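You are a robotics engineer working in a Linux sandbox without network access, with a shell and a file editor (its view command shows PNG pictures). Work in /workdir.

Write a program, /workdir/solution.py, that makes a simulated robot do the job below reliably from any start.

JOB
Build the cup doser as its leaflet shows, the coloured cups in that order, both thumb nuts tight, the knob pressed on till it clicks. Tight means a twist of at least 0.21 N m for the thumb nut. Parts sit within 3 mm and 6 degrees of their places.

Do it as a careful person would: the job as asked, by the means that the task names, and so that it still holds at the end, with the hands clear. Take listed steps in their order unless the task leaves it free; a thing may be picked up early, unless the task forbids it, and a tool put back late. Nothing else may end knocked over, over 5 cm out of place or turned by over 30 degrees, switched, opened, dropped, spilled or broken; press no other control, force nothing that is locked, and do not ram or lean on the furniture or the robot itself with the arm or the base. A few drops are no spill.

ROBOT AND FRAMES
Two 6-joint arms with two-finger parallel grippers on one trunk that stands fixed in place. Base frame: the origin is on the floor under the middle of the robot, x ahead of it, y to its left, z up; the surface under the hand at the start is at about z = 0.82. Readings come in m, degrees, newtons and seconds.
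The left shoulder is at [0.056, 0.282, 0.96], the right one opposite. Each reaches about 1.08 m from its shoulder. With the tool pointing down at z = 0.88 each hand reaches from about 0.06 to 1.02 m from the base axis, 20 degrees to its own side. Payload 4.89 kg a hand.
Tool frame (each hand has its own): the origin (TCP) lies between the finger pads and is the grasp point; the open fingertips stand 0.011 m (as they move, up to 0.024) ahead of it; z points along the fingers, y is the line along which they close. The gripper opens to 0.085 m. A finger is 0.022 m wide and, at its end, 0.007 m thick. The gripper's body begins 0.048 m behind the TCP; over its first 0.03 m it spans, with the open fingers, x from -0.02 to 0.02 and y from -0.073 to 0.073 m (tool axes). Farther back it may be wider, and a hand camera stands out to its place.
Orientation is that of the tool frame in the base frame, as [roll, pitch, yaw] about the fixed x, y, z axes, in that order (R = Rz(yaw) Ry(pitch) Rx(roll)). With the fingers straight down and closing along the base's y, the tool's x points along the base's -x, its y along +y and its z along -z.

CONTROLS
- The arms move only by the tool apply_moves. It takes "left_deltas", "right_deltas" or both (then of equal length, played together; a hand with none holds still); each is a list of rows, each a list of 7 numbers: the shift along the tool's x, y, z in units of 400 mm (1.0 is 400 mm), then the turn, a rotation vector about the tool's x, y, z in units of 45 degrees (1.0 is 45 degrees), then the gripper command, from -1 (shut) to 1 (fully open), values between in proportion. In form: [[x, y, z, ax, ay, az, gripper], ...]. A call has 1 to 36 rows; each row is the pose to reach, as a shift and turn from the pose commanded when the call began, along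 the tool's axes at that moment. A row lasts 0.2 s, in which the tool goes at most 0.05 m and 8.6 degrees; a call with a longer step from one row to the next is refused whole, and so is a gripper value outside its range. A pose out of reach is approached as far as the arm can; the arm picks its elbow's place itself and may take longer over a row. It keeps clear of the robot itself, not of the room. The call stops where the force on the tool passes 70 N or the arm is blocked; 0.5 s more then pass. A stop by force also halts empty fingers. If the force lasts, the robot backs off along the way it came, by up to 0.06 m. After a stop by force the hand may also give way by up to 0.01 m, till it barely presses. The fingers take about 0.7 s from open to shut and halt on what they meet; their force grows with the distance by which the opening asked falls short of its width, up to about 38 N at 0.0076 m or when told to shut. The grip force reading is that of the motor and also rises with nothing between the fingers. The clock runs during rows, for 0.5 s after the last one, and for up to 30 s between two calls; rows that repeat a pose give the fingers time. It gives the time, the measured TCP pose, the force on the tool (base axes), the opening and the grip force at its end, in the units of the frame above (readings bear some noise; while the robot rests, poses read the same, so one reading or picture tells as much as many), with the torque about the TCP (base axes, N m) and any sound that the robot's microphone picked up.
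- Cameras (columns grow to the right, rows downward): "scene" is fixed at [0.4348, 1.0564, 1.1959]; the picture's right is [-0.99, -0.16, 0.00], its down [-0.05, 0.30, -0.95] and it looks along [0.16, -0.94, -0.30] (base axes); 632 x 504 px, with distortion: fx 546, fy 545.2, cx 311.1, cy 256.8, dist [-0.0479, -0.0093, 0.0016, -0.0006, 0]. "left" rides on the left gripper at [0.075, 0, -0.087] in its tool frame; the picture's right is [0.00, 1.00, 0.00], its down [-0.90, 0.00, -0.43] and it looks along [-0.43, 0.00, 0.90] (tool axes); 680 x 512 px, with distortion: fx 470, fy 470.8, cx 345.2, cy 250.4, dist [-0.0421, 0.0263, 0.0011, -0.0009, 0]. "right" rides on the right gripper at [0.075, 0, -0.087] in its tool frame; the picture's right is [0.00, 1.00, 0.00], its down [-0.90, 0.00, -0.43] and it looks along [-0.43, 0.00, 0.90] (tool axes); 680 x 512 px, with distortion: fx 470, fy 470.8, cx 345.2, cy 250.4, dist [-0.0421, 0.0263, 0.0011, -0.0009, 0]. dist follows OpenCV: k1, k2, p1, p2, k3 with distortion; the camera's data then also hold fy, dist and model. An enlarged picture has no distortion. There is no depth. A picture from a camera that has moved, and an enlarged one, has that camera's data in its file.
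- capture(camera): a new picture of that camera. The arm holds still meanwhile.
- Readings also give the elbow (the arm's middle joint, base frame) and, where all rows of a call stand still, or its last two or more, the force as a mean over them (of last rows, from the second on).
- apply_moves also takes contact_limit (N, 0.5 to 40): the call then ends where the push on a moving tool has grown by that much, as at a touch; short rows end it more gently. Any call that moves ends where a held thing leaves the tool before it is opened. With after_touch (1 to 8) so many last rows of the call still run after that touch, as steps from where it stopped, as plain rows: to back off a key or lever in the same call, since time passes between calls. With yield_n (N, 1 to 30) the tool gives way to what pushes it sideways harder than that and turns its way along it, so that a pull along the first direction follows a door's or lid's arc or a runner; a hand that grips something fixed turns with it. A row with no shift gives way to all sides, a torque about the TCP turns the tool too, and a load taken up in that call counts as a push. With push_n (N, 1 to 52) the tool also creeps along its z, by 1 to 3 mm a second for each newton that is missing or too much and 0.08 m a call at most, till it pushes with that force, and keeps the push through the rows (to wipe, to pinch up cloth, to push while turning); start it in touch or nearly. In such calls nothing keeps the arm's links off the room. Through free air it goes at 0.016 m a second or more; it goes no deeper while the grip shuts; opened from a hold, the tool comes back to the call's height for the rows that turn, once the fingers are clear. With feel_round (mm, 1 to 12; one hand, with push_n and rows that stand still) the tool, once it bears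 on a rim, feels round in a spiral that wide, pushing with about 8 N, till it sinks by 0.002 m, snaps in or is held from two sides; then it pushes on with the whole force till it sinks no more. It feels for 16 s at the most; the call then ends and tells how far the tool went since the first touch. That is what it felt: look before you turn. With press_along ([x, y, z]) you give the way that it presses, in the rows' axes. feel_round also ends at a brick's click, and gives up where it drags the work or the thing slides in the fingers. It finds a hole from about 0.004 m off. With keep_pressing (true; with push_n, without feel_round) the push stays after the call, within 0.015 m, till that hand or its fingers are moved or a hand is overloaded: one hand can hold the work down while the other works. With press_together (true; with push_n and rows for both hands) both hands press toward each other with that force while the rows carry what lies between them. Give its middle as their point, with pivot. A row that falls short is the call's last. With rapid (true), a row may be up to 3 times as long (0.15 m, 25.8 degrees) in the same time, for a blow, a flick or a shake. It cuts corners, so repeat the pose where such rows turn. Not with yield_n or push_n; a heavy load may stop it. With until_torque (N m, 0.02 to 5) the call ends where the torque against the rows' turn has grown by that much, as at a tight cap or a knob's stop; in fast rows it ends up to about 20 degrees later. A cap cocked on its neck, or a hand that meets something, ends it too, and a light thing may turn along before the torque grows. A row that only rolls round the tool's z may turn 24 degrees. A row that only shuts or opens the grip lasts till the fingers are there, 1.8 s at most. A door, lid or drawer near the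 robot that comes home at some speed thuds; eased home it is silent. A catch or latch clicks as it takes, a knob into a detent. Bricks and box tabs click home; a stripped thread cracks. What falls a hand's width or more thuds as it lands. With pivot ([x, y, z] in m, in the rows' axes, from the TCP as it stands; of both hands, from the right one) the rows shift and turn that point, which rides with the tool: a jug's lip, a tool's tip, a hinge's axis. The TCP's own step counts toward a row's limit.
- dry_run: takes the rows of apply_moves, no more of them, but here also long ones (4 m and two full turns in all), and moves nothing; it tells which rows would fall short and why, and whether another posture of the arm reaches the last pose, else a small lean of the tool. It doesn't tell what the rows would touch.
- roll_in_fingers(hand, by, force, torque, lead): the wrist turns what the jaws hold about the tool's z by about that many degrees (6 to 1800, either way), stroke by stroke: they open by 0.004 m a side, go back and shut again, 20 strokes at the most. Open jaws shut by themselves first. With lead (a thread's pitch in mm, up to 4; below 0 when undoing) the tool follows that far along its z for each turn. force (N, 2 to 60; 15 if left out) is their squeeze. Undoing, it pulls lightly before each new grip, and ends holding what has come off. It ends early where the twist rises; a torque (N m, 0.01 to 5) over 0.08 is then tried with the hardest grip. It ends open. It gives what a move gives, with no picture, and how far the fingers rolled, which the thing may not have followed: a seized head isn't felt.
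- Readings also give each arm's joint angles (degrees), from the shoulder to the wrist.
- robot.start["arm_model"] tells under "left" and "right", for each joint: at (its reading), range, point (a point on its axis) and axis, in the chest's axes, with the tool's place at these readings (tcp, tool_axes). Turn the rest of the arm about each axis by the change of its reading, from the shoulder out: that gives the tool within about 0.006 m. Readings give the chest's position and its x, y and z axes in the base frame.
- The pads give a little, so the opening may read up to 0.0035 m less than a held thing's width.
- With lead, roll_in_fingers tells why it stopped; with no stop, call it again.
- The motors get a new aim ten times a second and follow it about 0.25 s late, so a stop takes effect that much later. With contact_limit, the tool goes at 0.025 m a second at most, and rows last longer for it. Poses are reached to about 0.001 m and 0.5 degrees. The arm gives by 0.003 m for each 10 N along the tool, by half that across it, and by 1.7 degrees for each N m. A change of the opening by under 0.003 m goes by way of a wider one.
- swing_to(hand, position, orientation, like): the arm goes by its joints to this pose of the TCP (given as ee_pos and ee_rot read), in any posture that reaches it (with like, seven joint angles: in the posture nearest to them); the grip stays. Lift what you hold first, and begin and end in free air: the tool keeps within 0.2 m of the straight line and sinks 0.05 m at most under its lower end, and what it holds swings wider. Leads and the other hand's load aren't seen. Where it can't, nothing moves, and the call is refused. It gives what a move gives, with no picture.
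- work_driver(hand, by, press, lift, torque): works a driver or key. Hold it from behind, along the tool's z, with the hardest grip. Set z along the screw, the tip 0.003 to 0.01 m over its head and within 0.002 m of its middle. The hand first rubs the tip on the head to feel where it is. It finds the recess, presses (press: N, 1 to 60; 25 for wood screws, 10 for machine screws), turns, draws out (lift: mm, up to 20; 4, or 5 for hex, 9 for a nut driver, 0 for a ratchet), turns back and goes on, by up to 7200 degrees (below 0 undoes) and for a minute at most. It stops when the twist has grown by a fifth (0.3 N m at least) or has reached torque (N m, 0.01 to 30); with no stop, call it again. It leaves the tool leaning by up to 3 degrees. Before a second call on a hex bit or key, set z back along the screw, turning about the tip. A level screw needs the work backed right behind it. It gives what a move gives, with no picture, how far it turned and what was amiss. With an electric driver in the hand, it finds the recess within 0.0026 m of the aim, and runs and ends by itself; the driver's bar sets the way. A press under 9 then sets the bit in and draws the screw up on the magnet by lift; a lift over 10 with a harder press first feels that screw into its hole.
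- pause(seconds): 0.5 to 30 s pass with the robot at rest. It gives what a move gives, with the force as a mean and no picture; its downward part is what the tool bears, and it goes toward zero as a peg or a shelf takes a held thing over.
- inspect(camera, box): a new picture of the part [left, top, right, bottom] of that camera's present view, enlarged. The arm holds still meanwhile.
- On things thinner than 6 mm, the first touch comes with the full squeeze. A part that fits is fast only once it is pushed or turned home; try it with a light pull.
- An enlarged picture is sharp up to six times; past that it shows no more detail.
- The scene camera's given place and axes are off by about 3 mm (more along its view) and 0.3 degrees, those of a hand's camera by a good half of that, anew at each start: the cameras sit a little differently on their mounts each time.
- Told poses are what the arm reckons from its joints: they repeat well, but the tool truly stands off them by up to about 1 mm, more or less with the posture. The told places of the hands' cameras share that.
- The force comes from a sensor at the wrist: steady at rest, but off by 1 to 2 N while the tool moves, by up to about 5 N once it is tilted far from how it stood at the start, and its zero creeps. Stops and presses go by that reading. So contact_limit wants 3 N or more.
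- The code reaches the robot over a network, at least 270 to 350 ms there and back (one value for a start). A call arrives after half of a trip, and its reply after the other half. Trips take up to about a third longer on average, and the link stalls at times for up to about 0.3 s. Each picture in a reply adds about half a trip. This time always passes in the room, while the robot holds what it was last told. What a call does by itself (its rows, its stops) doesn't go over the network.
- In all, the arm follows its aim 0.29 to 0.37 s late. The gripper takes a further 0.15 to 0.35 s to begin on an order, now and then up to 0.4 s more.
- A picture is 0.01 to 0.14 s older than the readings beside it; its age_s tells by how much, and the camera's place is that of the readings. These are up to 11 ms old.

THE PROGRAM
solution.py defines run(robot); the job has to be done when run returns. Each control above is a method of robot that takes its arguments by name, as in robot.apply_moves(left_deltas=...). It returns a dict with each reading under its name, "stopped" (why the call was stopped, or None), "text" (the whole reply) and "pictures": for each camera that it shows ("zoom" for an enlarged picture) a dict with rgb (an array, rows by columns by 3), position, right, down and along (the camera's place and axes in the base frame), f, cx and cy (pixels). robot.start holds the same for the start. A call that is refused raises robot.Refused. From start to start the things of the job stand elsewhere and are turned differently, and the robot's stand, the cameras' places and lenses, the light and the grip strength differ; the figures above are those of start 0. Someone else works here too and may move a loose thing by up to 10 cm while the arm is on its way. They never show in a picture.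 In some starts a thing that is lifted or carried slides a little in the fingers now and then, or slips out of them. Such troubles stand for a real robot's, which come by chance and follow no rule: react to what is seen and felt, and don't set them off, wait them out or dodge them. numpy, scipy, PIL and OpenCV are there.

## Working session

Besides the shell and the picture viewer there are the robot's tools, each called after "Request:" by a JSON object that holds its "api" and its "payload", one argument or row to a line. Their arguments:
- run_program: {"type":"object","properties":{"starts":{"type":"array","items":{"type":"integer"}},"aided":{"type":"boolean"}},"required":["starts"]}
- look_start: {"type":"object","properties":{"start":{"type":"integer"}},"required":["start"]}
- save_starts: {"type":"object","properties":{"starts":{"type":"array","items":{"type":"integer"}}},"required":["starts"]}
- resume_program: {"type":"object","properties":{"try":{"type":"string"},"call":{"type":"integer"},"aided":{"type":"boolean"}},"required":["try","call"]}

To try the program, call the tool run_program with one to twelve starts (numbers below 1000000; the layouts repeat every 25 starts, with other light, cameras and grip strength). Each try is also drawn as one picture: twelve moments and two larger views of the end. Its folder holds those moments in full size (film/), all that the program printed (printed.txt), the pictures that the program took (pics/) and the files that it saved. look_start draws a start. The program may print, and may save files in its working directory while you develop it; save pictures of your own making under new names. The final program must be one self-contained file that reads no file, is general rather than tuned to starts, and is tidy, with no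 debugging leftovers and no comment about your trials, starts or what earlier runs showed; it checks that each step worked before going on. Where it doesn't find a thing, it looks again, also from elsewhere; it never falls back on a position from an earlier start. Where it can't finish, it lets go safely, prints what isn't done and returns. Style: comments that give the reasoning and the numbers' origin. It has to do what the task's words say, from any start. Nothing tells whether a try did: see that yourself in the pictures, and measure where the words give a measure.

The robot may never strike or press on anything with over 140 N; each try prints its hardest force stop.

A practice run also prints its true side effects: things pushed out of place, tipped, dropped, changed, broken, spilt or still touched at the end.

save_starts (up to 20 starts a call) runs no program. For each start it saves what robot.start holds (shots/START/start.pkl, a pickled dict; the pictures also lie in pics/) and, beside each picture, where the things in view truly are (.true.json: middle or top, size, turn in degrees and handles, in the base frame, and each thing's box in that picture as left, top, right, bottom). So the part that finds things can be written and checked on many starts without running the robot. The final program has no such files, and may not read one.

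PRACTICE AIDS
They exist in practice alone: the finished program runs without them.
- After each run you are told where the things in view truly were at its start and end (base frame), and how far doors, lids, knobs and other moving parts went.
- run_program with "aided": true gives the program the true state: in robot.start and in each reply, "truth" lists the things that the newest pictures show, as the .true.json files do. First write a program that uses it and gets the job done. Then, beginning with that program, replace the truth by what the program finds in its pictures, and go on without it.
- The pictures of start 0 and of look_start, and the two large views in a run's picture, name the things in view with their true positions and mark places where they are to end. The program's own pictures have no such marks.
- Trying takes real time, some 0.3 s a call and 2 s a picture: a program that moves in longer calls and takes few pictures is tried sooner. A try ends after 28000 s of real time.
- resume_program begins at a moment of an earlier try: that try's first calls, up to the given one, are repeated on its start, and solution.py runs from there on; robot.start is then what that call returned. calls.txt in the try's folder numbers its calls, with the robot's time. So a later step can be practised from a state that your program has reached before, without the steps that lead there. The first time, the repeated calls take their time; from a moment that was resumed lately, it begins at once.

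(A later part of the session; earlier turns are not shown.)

View /workdir/v/m.png

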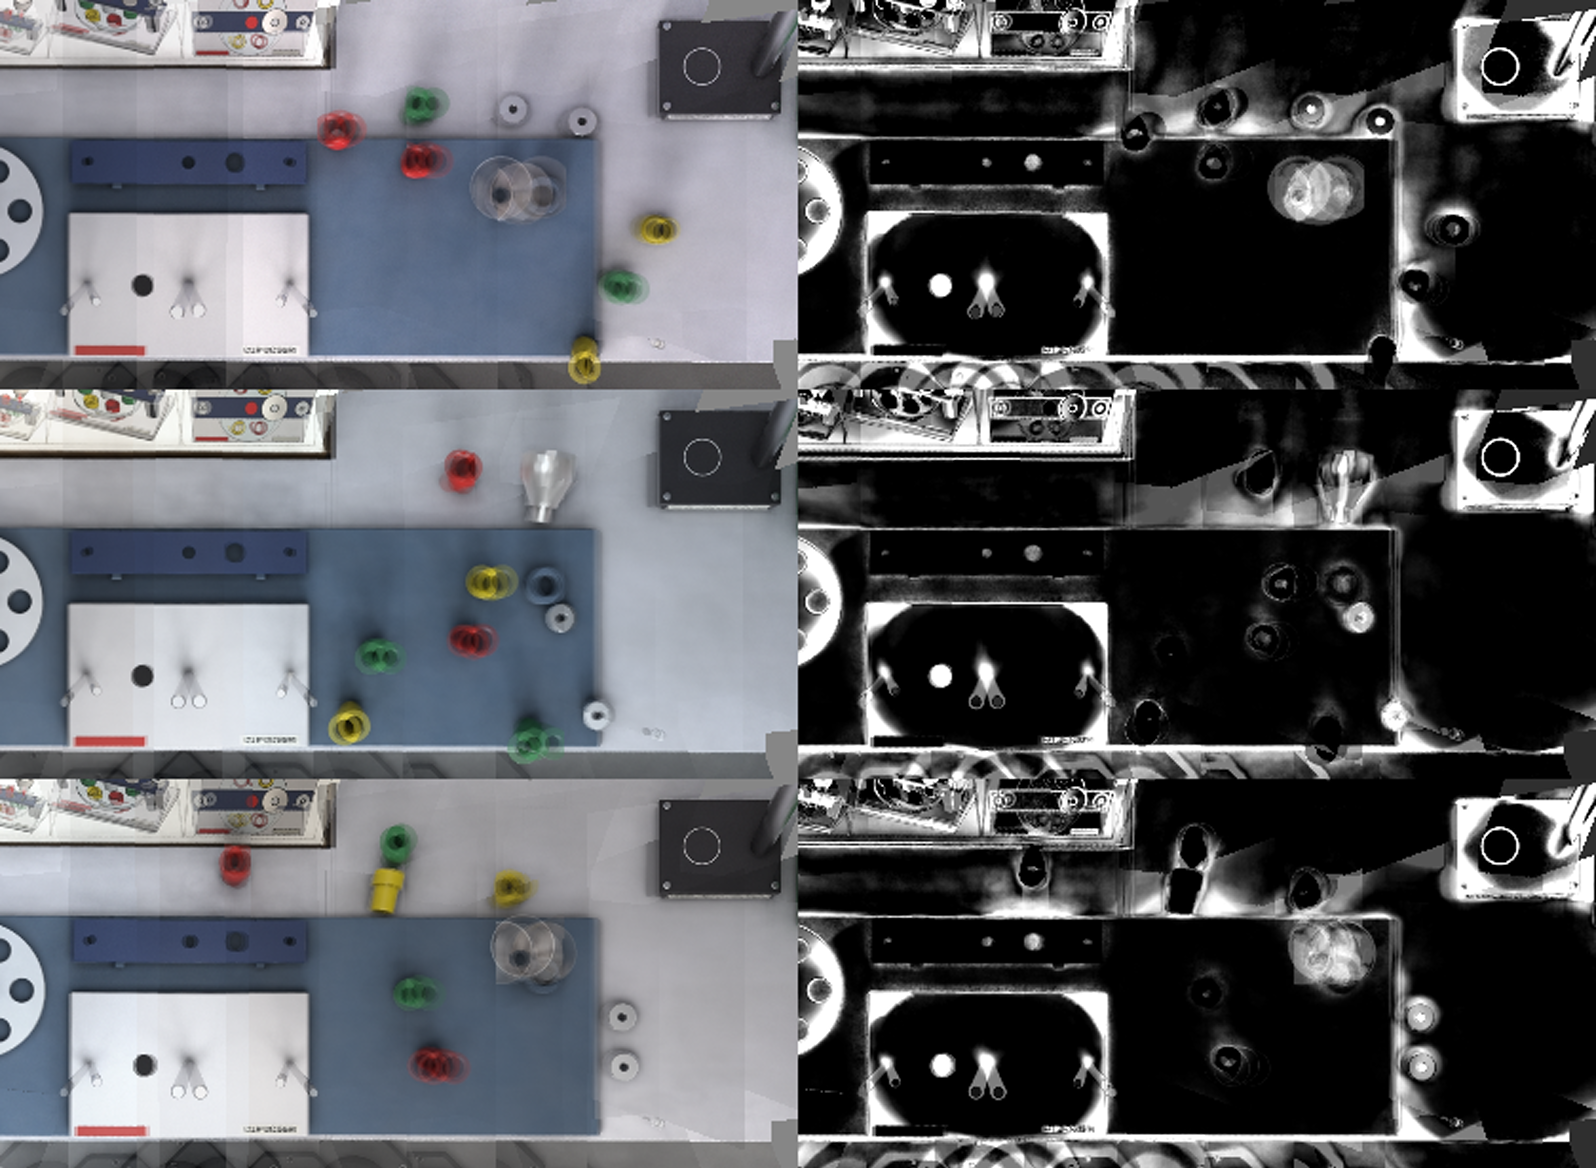

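```bash
cd /workdir && ls && wc -l src/* && cat src/a_head.py src/b_shapes.py
```

```text
core.py
ds.py
lib0.py
mont.py
p1.py
p2.py
p3.py
pics
runs
shots
solution.py
src
start0
t_survey.py
tab.py
v
vis0.py
   98 src/a_head.py
  199 src/b_shapes.py
  239 src/c_vision.py
  125 src/d_arm.py
   81 src/e_bench.py
  182 src/f_find.py
  924 total
"""Build the cup doser as its leaflet shows.

The hand cameras find everything by laying the known outlines of the parts over
their pictures. Each part is stood up if need be, gripped, measured again in the
fingers, lowered onto its place by feel and checked by eye before the next one.

Lengths are in metres and angles in degrees, but the shapes are written in
millimetres. A pose is a 4 x 4 matrix.
"""
import functools
import itertools

import cv2
import numpy as np
from scipy.spatial.transform import Rotation

MM = 0.001
UP = np.array([0.0, 0.0, 1.0])
DOWN = np.diag([-1.0, 1.0, -1.0])  # tool axes: fingers down, camera on the robot's side


class Trouble(Exception):
    """A step cannot be finished."""


# ---------------------------------------------------------------- geometry

def unit(v):
    return v / np.maximum(np.linalg.norm(v, axis=-1, keepdims=True), 1e-12)


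def turn(axis, degrees):
    return Rotation.from_euler(axis, degrees, degrees=True).as_matrix()


def pose(position=(0, 0, 0), axes=None):
    T = np.eye(4)
    T[:3, 3] = position
    if axes is not None:
        T[:3, :3] = axes
    return T


def inverse(T):
    return pose(-T[:3, :3].T @ T[:3, 3], T[:3, :3].T)


def carry(T, points):
    return np.asarray(points, float) @ T[:3, :3].T + T[:3, 3]


def shifted(T, by):
    return pose(T[:3, 3] + by, T[:3, :3])


def nudged(T, step, about):
    """T, shifted by step[:3] and turned by the rotation vector step[3:] about a point."""
    R = Rotation.from_rotvec(step[3:]).as_matrix()
    return pose(R @ (T[:3, 3] - about) + about + step[:3], R @ T[:3, :3])


def tool_axes(yaw, pitch=0.0, roll=0.0):
    """Pitch tips the tool about its closing line; above 0 the camera rises."""
    return Rotation.from_euler('xyz', [roll, pitch, yaw], degrees=True).as_matrix() @ DOWN


def tool_angles(T):
    return Rotation.from_matrix(T[:3, :3] @ DOWN).as_euler('xyz', degrees=True)[::-1]


def heading(T):
    return np.degrees(np.arctan2(T[1, 0], T[0, 0]))


def lean(T):
    """Angle between a part's axis and the vertical."""
    return np.degrees(np.arccos(np.clip(T[2, 2], -1, 1)))


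def wrapped(angle, period=360.0):
    return (angle + period / 2) % period - period / 2


def apart(a, b):
    """Level distance between two points."""
    return float(np.hypot(a[0] - b[0], a[1] - b[1]))


def ring(radius, count):
    angles = np.arange(count) * 2 * np.pi / count
    return radius * np.column_stack([np.cos(angles), np.sin(angles), 0 * angles])


def outside(beyond):
    """Signed distance from a body, given how far a point lies beyond each pair of its faces."""
    return np.linalg.norm(np.maximum(beyond, 0), axis=-1) + np.minimum(beyond.max(axis=-1), 0)


# ---------------------------------------------------------------- shapes

class Shape:
    """A body made of turned pieces and blocks, with the edges that show on it.

    turned: (x, y, [(radius, z), ...]) from the bottom up
    blocks: (x0, x1, y0, y1, z0, z1)
    wells:  (x, y, radius, z0, z1), hollows that one can look into
    rims:   (x, y, z, radius), circular edges
    frames: (x0, x1, y0, y1, z), rectangular edges
    """

    def __init__(self, name, turned=(), blocks=(), wells=(), rims=(), frames=()):
        self.name = name
        self.turned = [(np.array([x, y, 0]) * MM, np.array(side) * MM) for x, y, side in turned]
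        self.blocks = np.reshape(blocks, (-1, 3, 2)) * MM
        self.wells = np.reshape(wells, (-1, 5)) * MM
        points, tangents = [np.zeros((0, 3))], [np.zeros((0, 3))]
        for x, y, z, radius in rims:
            spokes = ring(1.0, int(np.clip(3 * radius, 20, 90)))
            points.append((radius * spokes + [x, y, z]) * MM)
            tangents.append(np.cross(UP, spokes))
        for x0, x1, y0, y1, z in frames:
            corners = np.array([[x0, y0, z], [x1, y0, z], [x1, y1, z], [x0, y1, z]]) * MM
            for a, b in zip(corners, np.roll(corners, 1, axis=0)):
                line = self._line(a, b, 5 * MM)
                points.append(line[0])
                tangents.append(line[1])
        self.creases = np.vstack(points), np.vstack(tangents)
        hull = [ring(r, 24) + at + z * UP for at, side in self.turned for r, z in side]
        hull += [np.array(list(itertools.product(*block))) for block in self.blocks]
        self.hull = np.vstack(hull)
        self.middle = (self.hull.min(axis=0) + self.hull.max(axis=0)) / 2
        self.size = np.linalg.norm(self.hull - self.middle, axis=1).max()
        self.height = self.hull[:, 2].max()

    @staticmethod
    def _line(a, b, pitch):
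        count = max(2, int(np.linalg.norm(b - a) / pitch))
        share = (np.arange(count)[:, None] + 0.5) / count
        return a + share * (b - a), np.tile(unit(b - a), (count, 1))

    def edges(self, eye):
        """Points on the edges that an eye (in the shape's axes) sees, and their directions."""
        lines = [self.creases]
        for at, side in self.turned:
            to_eye = eye - at
            off_axis, bearing = np.hypot(*to_eye[:2]), np.arctan2(to_eye[1], to_eye[0])
            for (r0, z0), (r1, z1) in zip(side, side[1:]):
                # The sight grazes a cone where the cone, drawn on to the eye's height,
                # is touched by a tangent from the eye.
                radius = r0 + (r1 - r0) * (to_eye[2] - z0) / max(z1 - z0, 1e-9)
                if z1 - z0 < 3 * MM or abs(radius) > 0.9 * off_axis:
                    continue
                for sign in (-1, 1):
                    angle = bearing + sign * np.arccos(radius / off_axis)
                    spoke = np.array([np.cos(angle), np.sin(angle), 0])
                    # Seen nearly end-on, a flank is short and earns fewer points.
                    pitch = 1.6 * MM * np.linalg.norm(to_eye) / off_axis
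                    lines.append(self._line(at + r0 * spoke + z0 * UP, at + r1 * spoke + z1 * UP, pitch))
        points, tangents = (np.vstack(column) for column in zip(*lines))
        seen = ~self.hides(points, eye)
        return points[seen], tangents[seen]

    def hides(self, points, eye):
        """Which points have this body between them and the eye?"""
        steps = np.geomspace(0.6 * MM, 0.11, 44)[:, None]
        p = points[:, None] + steps * unit(eye - points)[:, None]
        x, y, z = np.moveaxis(p, -1, 0)
        skin = 0.25 * MM  # so that a body does not hide its own edges
        solid = np.zeros(z.shape, bool)
        for at, side in self.turned:
            radius = np.minimum(*(np.interp(z + dz, side[:, 1], side[:, 0], 0, 0) for dz in (-skin, skin)))
            solid |= np.hypot(x - at[0], y - at[1]) < radius - skin
        for block in self.blocks:
            solid |= ((p > block[:, 0] + skin) & (p < block[:, 1] - skin)).all(axis=-1)
        for x0, y0, radius, z0, z1 in self.wells:
            solid &= (np.hypot(x - x0, y - y0) > radius) | (z < z0) | (z > z1)
        return solid.any(axis=1)

    def distance(self, points):
        """Signed distance of points (in the shape's axes) from the body, wells filled in."""
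        found = [outside(np.abs(points - block.mean(axis=1)) - np.ptp(block, axis=1) / 2)
                 for block in self.blocks]
        z = points[..., 2]
        for at, side in self.turned:
            off_axis = np.hypot(points[..., 0] - at[0], points[..., 1] - at[1])
            for (r0, z0), (r1, z1) in zip(side, side[1:]):
                if z1 > z0:
                    slant = (z1 - z0) / np.hypot(z1 - z0, r1 - r0)
                    radial = (off_axis - np.interp(z, [z0, z1], [r0, r1])) * slant
                    found.append(outside(np.stack([radial, np.maximum(z0 - z, z - z1)], axis=-1)))
        return np.min(found, axis=0)


class Kind(Shape):
    """A loose part of the kit. Its origin is the middle of its underside.

    colour:    what it looks like, a key of colour_likeness
    width:     across the place where it is gripped
    band:      between which heights it has that width
    fingertip: how far up the part the fingertips of an upright grip end
    lying:     the lean of its axis when it lies on its side
    period:    after how many degrees about its axis it looks the same (0: it is round)
    two_ended: it may go in either way up
    """

    def __init__(self, name, colour, width, band, fingertip, lying=90, period=0, two_ended=False, **body):
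        super().__init__(name, **body)
        self.colour, self.lying, self.period, self.two_ended = colour, lying, period, two_ended
        self.width, self.band, self.fingertip = width * MM, np.array(band) * MM, fingertip * MM


class Thing:
    """A shape at a pose; the pose is None while its place is not known."""

    def __init__(self, shape, T=None):
        self.shape, self.T = shape, T

    @property
    def middle(self):
        return carry(self.T, self.shape.middle)


# The sizes were measured in enlarged pictures of the hand cameras.
POST_Y, POST_TOP, CUP_CIRCLE = 105, 75, 48
CUP_HOLES = [(CUP_CIRCLE * np.cos(a), CUP_CIRCLE * np.sin(a)) for a in np.radians(30 + 60 * np.arange(6))]

# The base's origin is the foot of the spindle; x points to the leaflet, y to the red stripe.
STRIPE = (-70.5, -60.5, 45, 117.5, 0)
OUTLET = (0, CUP_CIRCLE, 0, 11.4)
BASE = Shape(
    'base', blocks=[(-74, 74, -125, 125, -16, 0)],
    turned=[(0, 0, [(6, 0), (6, POST_TOP - 1.5), (4.5, POST_TOP)])]
    + [(0, y, [(4, 0), (4, POST_TOP - 1), (3, POST_TOP)]) for y in (-POST_Y, POST_Y)],
    rims=[OUTLET, (0, 0, POST_TOP, 4.5), (0, 0, POST_TOP - 1.5, 6)]
    + [(0, y, POST_TOP, 3) for y in (-POST_Y, POST_Y)],
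    frames=[STRIPE, (-73.7, 73.7, -124.7, 124.7, -0.6)])

COLLAR = Kind(
    'collar', 'brass', 30, (0, 18), 8, two_ended=True,
    turned=[(0, 0, [(15, 0), (15, 18)])],
    rims=[(0, 0, z, r) for z in (0.2, 17.8) for r in (14.8, 6.7)])
WHEEL = Kind(
    'wheel', 'white', 28, (8, 31), 12, period=60,
    turned=[(0, 0, [(72, 0), (72, 8), (14, 8), (14, 31)])],
    wells=[(x, y, 12.85, 0, 8) for x, y in CUP_HOLES],
    rims=[(0, 0, 8, 72), (0, 0, 0, 72), (0, 0, 30.8, 13.9), (0, 0, 30.8, 6.6)]
    + [(x, y, 8, 12.85) for x, y in CUP_HOLES])
CUP = {colour: Kind(
    colour + ' cup', colour, 31, (26, 40), 28.5, lying=83,
    turned=[(0, 0, [(12.5, 0), (12.5, 26), (15.5, 26), (15.5, 40)])],
    wells=[(0, 0, bore + 1.5, 37, 40)],
    rims=[(0, 0, 0.2, 12.3), (0, 0, 26, 15.5), (0, 0, 39.8, 15.35), (0, 0, 38, bore), (0, 0, 0, bore)])
    for colour, bore in (('red', 10.1), ('yellow', 8.6), ('green', 7.1))}
SPACER = Kind(
    'spacer', 'black', 20, (0, 51), 28, two_ended=True,
    turned=[(0, 0, [(10, 0), (10, 51)])],
    rims=[(0, 0, z, r) for z in (0.2, 50.8) for r in (9.85, 4.9)])
BRIDGE = Kind(
    'bridge', 'navy', 42, (0, 8), -4, period=360,
    blocks=[(-21, 21, -122, 122, 0, 8)], frames=[(-21, 21, -122, 122, z) for z in (0, 8)],
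    rims=[(0, -POST_Y, 8, 4.55), (0, POST_Y, 8, 4.55), (0, 0, 8, 6.6), (0, -CUP_CIRCLE, 8, 10.4)])
NUT = Kind(
    'thumb nut', 'metal', 29.5, (4, 16), 3.5,
    turned=[(0, 0, [(9, 0), (9, 4), (14.7, 4), (14.7, 16)])],
    rims=[(0, 0, 0.2, 8.9), (0, 0, 4.2, 14.5), (0, 0, 15.8, 14.5), (0, 0, 15.8, 4.5), (0, 0, 0.2, 4.5)])
KNOB = Kind(
    'knob', 'red', 26, (0, 18), 4,
    turned=[(0, 0, [(13, 0), (13, 18), (11.5, 20.5), (6, 22)])],
    rims=[(0, 0, 0.2, 12.9), (0, 0, 0.2, 6.4), (0, 0, 19, 12.6)])
THROAT = Kind(
    'feed throat', 'metal', 54, (42, 64), 45, lying=69,
    turned=[(0, 0, [(10, 0), (10, 14), (15, 14), (15, 20), (27, 42), (27, 64)])],
    wells=[(0, 0, 26, 41, 64)],
    rims=[(0, 0, 0, 10), (0, 0, 14, 15), (0, 0, 42, 25.7), (0, 0, 64, 26), (0, 0, 64, 27.1)])

# The workplace round the base, in the base's axes.
BENCH_Z, BOARD_Z = -26, -16
BOARD_X, BOARD_Y = (-82, 158), (-430, 430)
GROUND = Shape('bench', blocks=[
    (-95, 420, -1000, 1000, -150, BENCH_Z),
    (*BOARD_X, *BOARD_Y, -40, BOARD_Z)])
FIXTURES = Shape('fixtures', blocks=[
    (98, 154, -76, -64, BOARD_Z, -4), (98, 154, 64, 76, BOARD_Z, -4),  # rests of the bridge
    (280, 420, 200, 340, BENCH_Z, 900),    # pillar
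    (350, 420, -900, 200, 180, 900),       # guard door and its handle
    (175, 420, 545, 900, BENCH_Z, 130),    # control box
    (-40, 80, 555, 720, BENCH_Z, 10),      # tray of caps
    (175, 290, -635, -485, BENCH_Z, 0),    # foot of the height gauge
    (190, 270, -635, -505, 0, 320),        # its column and head
    (140, 420, -1000, -635, BENCH_Z, 190),  # rack of tubes
    (-90, 140, -1000, -665, BENCH_Z, 30)],  # scales
    turned=[(106, y, [(4.5, BOARD_Z), (4.5, -2)]) for y in (330, 380)]  # pegs on the board
    + [(106, -370, [(17, BOARD_Z), (17, 0)])])                          # socket for the throat
LEAFLET = Shape('leaflet', blocks=[(0, 310, -155, 260, -100, 0)])
LEAFLET_POSE = pose(np.array([236, 0, BENCH_Z + 4]) * MM, turn('y', -60))
```

```bash
cd /workdir && cat src/c_vision.py
```

```text
# ---------------------------------------------------------------- pictures

def fingertip(gap):
    """How far the fingertips stand ahead of the TCP: 11 mm when open, 24 mm at most, on 57 mm links."""
    return (np.sqrt(57.15 ** 2 - (gap / MM / 2 - 5.9) ** 2) - 32.95) * MM


def ramp(value, none, full):
    return np.clip((value - none) / (full - none), 0, 1)


class Picture:
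    """One picture of a hand camera, with the state of that hand."""

    def __init__(self, shot, arm, aim=None):
        self.arm, self.tool, self.gap = arm, arm.T, arm.gap
        self.rgb = shot['rgb']
        axes = np.column_stack([shot['right'], shot['down'], shot['along']])
        self.told = pose(shot['position'], Rotation.from_matrix(axes).as_matrix())
        self.focal = np.array([shot['f'], shot.get('fy', shot['f'])])
        self.centre = np.array([shot['cx'], shot['cy']])
        self.lens = shot.get('dist', np.zeros(5))
        self.aim = carry(self.told, [0, 0, 0.33]) if aim is None else aim
        # On a log scale an edge counts by its contrast, whatever the light; the 25 damps grain.
        self.tone = cv2.GaussianBlur(np.log(self.rgb.astype(np.float32) + 25), (0, 0), 0.9)
        self.slopes = [cv2.Sobel(self.tone, cv2.CV_32F, dx, 1 - dx, scale=0.125) for dx in (1, 0)]
        # Most of a picture is plain, so its median slope is the grain.
        self.faint = 0.006 + 3 * float(np.median(np.linalg.norm(self.slopes[0], axis=-1)))
        self.fingers = np.zeros(self.rgb.shape[:2], np.uint8)
        tip, inner = fingertip(self.gap), self.gap / 2 - 0.5 * MM
        for side in (-1, 1):
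            corners = [(x * half, side * (inner + y * thick), z) for x in (-1, 1) for y in (0, 1)
                       for half, thick, z in ((0.0125, 0.009, tip + 0.0015), (0.014, 0.018, tip - 0.03),
                                              (0.021, 0.04, tip - 0.05))]
            self.fingers |= self.covered_by(carry(self.tool, corners))

    def likeness(self):
        """For each colour of the kit, how like it each pixel is, from 0 to 1.

        The limits lie between the values that parts, board and bench show once the
        base's white plate is made neutral.
        """
        rgb = cv2.GaussianBlur(self.rgb.astype(np.float32), (0, 0), 1.0) / self.arm.white.astype(np.float32)
        red, green, blue = np.moveaxis(np.log(rgb + 10), -1, 0)
        warm, sunny, light = red - green, green - blue, (red + green + blue) / 3
        grey = ramp(np.abs(warm), 0.17, 0.1) * ramp(np.abs(sunny), 0.2, 0.12)
        gold = warm / np.maximum(sunny, 0.05)
        return {
            'red': ramp(warm, 0.25, 0.5) * ramp(sunny, 0.45, 0.25),
            'yellow': ramp(sunny, 0.3, 0.55) * ramp(warm, -0.2, -0.08) * ramp(gold, 0.24, 0.16),
            'brass': ramp(sunny, 0.15, 0.3) * ramp(gold, 0.12, 0.2) * ramp(gold, 0.9, 0.6),
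            'green': ramp(warm, -0.2, -0.35) * ramp(sunny, 0.02, 0.15),
            'navy': ramp(sunny, -0.19, -0.27) * ramp(warm, -0.32, -0.24),
            'black': grey * ramp(light, 4.75, 4.35),
            'white': grey * ramp(light, 4.8, 5.15),
            'metal': grey}

    def rough_edges(self):
        """Widened edges at about a pixel to the millimetre, in 8 maps by direction, and the scale."""
        shrink = min(1.0, 1100 / self.scale(self.aim))
        tone = cv2.resize(self.tone, None, fx=shrink, fy=shrink, interpolation=cv2.INTER_AREA)
        gx, gy = (cv2.Sobel(tone, cv2.CV_32F, dx, 1 - dx, scale=0.125) for dx in (1, 0))
        seen = cv2.resize(cv2.dilate(self.fingers, None), tone.shape[1::-1], interpolation=cv2.INTER_NEAREST) == 0
        maps = []
        for angle in np.arange(8) * np.pi / 8:
            c, s = np.float32([np.cos(angle), np.sin(angle)])
            true = np.maximum(np.linalg.norm(gx * c + gy * s, axis=-1) - np.linalg.norm(gy * c - gx * s, axis=-1), 0)
            clear = cv2.GaussianBlur(cv2.dilate(true ** 2 / (true ** 2 + 0.045 ** 2), None), (0, 0), 1.0)
            # An expected edge that is missing counts against a pose; a hidden one does not count.
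            maps.append(np.pad((clear - 0.3) * seen, 1))
        return np.array(maps), shrink

    @property
    def camera(self):
        return self.told @ self.arm.mount

    @property
    def eye(self):
        return self.camera[:3, 3]

    def project(self, points):
        p = carry(inverse(self.camera), points)
        # Far outside the picture the lens formula folds back; the clip keeps such points out.
        x, y = np.moveaxis(np.clip(p[..., :2] / np.maximum(p[..., 2:], 0.005), -1.3, 1.3), -1, 0)
        k1, k2, p1, p2, k3 = self.lens
        r2 = x * x + y * y
        radial = 1 + r2 * (k1 + r2 * (k2 + r2 * k3))
        bent = [x * radial + 2 * p1 * x * y + p2 * (r2 + 2 * x * x),
                y * radial + p1 * (r2 + 2 * y * y) + 2 * p2 * x * y]
        return np.stack(bent, axis=-1) * self.focal + self.centre

    def scale(self, point):
        """Pixels to the metre at a point."""
        return self.focal[0] / max(carry(inverse(self.camera), point)[2], 0.02)

    @staticmethod
    def sample(image, pixels, beyond=0):
        pixels = np.atleast_2d(pixels).astype(np.float32)
        flat = pixels if pixels.ndim == 3 else pixels[None]
        values = cv2.remap(image, flat, None, cv2.INTER_LINEAR, borderValue=(beyond,) * 3)
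        return values if pixels.ndim == 3 else values[0]

    def covered_by(self, points):
        mask = np.zeros(self.rgb.shape[:2], np.uint8)
        outline = cv2.convexHull(np.round(self.project(points) * 8).astype(np.int32))
        return cv2.fillConvexPoly(mask, outline, 1, shift=3)

    def shows(self, points):
        """Which points lie in the picture and not behind a finger?"""
        pixels = self.project(points)
        inside = ((pixels > 3) & (pixels < np.array(self.rgb.shape[1::-1]) - 4)).all(axis=-1)
        between = np.abs(carry(inverse(self.tool), points)[..., 1]) < self.gap / 2 + 0.5 * MM
        return inside & (between | (self.sample(self.fingers, pixels) == 0))

    def flat(self, image, frame, xs, ys):
        """The image laid on the plane z = 0 of a frame: rows along x, columns along y."""
        points = carry(frame, np.stack(np.meshgrid(xs, ys, [0.0], indexing='ij'), axis=-1)[:, :, 0])
        return self.sample(image, self.project(points)), self.shows(points)


def outline(picture, thing, others=()):
    """Points and directions of those edges of a thing that the picture should show."""
    points, tangents = thing.shape.edges(carry(inverse(thing.T), picture.eye))
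    points, tangents = carry(thing.T, points), tangents @ thing.T[:3, :3].T
    seen = picture.shows(points)
    sight = unit(picture.eye - thing.middle)
    for other in others:
        to_other = other.middle - thing.middle
        if other is thing or np.linalg.norm(np.cross(to_other, sight)) > other.shape.size + thing.shape.size:
            continue
        if seen.any():
            back = inverse(other.T)
            seen[seen] = ~other.shape.hides(carry(back, points[seen]), carry(back, picture.eye))
    return points[seen], tangents[seen]


def find_edges(picture, points, tangents, reach):
    """Look across each expected edge, up to reach either way, for the real one.

    Gives the direction of the search, how far along it the edge lies, and its
    clearness from 0 to 1.
    """
    across = unit(np.cross(tangents, points - picture.eye))
    pixels = picture.project(points)
    stride = (picture.project(points + 0.1 * MM * across) - pixels) / (0.1 * MM)
    scale = np.maximum(np.linalg.norm(stride, axis=1), 1.0)
    dx, dy = (stride / scale[:, None]).T[:, :, None, None]
    span = max(reach * np.median(scale), 1.2)
    steps = np.arange(-np.ceil(2 * span) - 1, np.ceil(2 * span) + 2) / 2
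    path = pixels[:, None] + steps[:, None] * (stride / scale[:, None])[:, None]
    gx, gy = (picture.sample(slope, path) for slope in picture.slopes)
    strength = np.linalg.norm(gx * dx + gy * dy, axis=-1)
    skew = np.linalg.norm(gy * dx - gx * dy, axis=-1)
    left, mid, right = strength[:, :-2], strength[:, 1:-1], strength[:, 2:]
    true = np.maximum(mid - 1.5 * skew[:, 1:-1], 0) * ((mid >= left) & (mid > right))
    merit = np.sqrt(true) * np.exp(-(steps[1:-1] / span) ** 2)
    best = np.arange(len(points)), merit.argmax(axis=1)
    bend = np.minimum(left[best] - 2 * mid[best] + right[best], -1e-9)
    offset = steps[1:-1][best[1]] + np.clip(0.25 * (left[best] - right[best]) / bend, -0.25, 0.25)
    return across, offset / scale, true[best] ** 2 / (true[best] ** 2 + picture.faint ** 2)


def edge_equations(picture, thing, others, reach):
    """Points, search directions, misses and weights of a thing's edges in a picture."""
    points, tangents = outline(picture, thing, others)
    if len(points) < 4:
        return np.zeros((0, 3)), np.zeros((0, 3)), np.zeros(0), np.zeros(0)
    across, miss, clear = find_edges(picture, points, tangents, reach)
    pixel = 1 / picture.scale(thing.middle)
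    # Neighbouring points err together, so each counts as good to a pixel and 0.3 mm only.
    weight = clear / (1 + (miss / max(0.4 * reach, 0.5 * pixel)) ** 2) / (pixel ** 2 + (0.3 * MM) ** 2)
    return points, across, miss, weight


def fit(thing, pictures, slack, axes=np.eye(3), others=(), reach=3 * MM):
    """Move a thing till its edges lie on those in the pictures.

    slack tells how far it may be off along (mm) and about (degrees) the given axes.
    """
    spread = np.concatenate([np.multiply(slack[:3], MM), np.radians(slack[3:])])
    frame = np.kron(np.eye(2), axes)
    prior = frame @ np.diag(1 / np.maximum(spread, 1e-6) ** 2) @ frame.T
    moved = np.zeros(6)
    for width in np.geomspace(reach, 0.5 * MM, 6).tolist() + [0.5 * MM]:
        normal, pull, middle = prior.copy(), -prior @ moved, thing.middle
        for picture in pictures:
            points, across, miss, weight = edge_equations(picture, thing, others, width)
            rows = np.hstack([across, np.cross(points - middle, across)])
            normal += rows.T @ (rows * weight[:, None])
            pull += rows.T @ (miss * weight)
        step = np.linalg.solve(normal, pull)
        moved += step
        thing.T = nudged(thing.T, step, middle)
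    return thing


def calibrate(arm, base, pictures):
    """Find how the camera really sits on the hand, from views of the base from several sides."""
    # The mount is good to about 1.7 mm and 0.17 degrees; the base stands level.
    spread = np.concatenate([[0.02] * 3, np.radians([0.05, 0.05, 5]), [0.002] * 3, np.radians([0.2] * 3)])
    prior, moved = np.diag(1 / spread ** 2), np.zeros(12)
    for width in np.geomspace(5 * MM, 0.6 * MM, 8):
        normal, pull, middle = prior.copy(), -prior @ moved, base.middle
        for picture in pictures:
            points, across, miss, weight = edge_equations(picture, base, (), width)
            axes = picture.camera[:3, :3]
            rows = np.hstack([across, np.cross(points - middle, across),
                              -across @ axes, -np.cross(points - picture.eye, across) @ axes])
            normal += rows.T @ (rows * weight[:, None])
            pull += rows.T @ (miss * weight)
        step = np.linalg.solve(normal, pull)
        moved += step
        base.T = nudged(base.T, step[:6], middle)
        arm.mount = arm.mount @ nudged(np.eye(4), step[6:], np.zeros(3))


def edge_share(thing, pictures, others=()):
    """The share of a thing's expected edges that the pictures show, and their number per picture."""
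    clearness, views = [np.zeros(0)], 0
    for picture in pictures:
        points, tangents = outline(picture, thing, others)
        if len(points) >= 12:
            _, miss, clear = find_edges(picture, points, tangents, 0.7 * MM)
            tolerance = 0.5 * MM + 0.6 / picture.scale(thing.middle)
            clearness.append(clear * np.exp(-(miss / tolerance) ** 4))
            views += 1
    clearness = np.concatenate(clearness)
    return (clearness.mean(), len(clearness) / views) if views else (0.0, 0)


def white_of(base, pictures):
    """The colour cast of a camera, read off the base's white plate."""
    points = carry(base.T, ring(0.045, 24) * [1, 1.8, 1])
    white = np.median([picture.sample(picture.rgb, picture.project(points)) for picture in pictures], axis=(0, 1))
    return white / white.mean()
```

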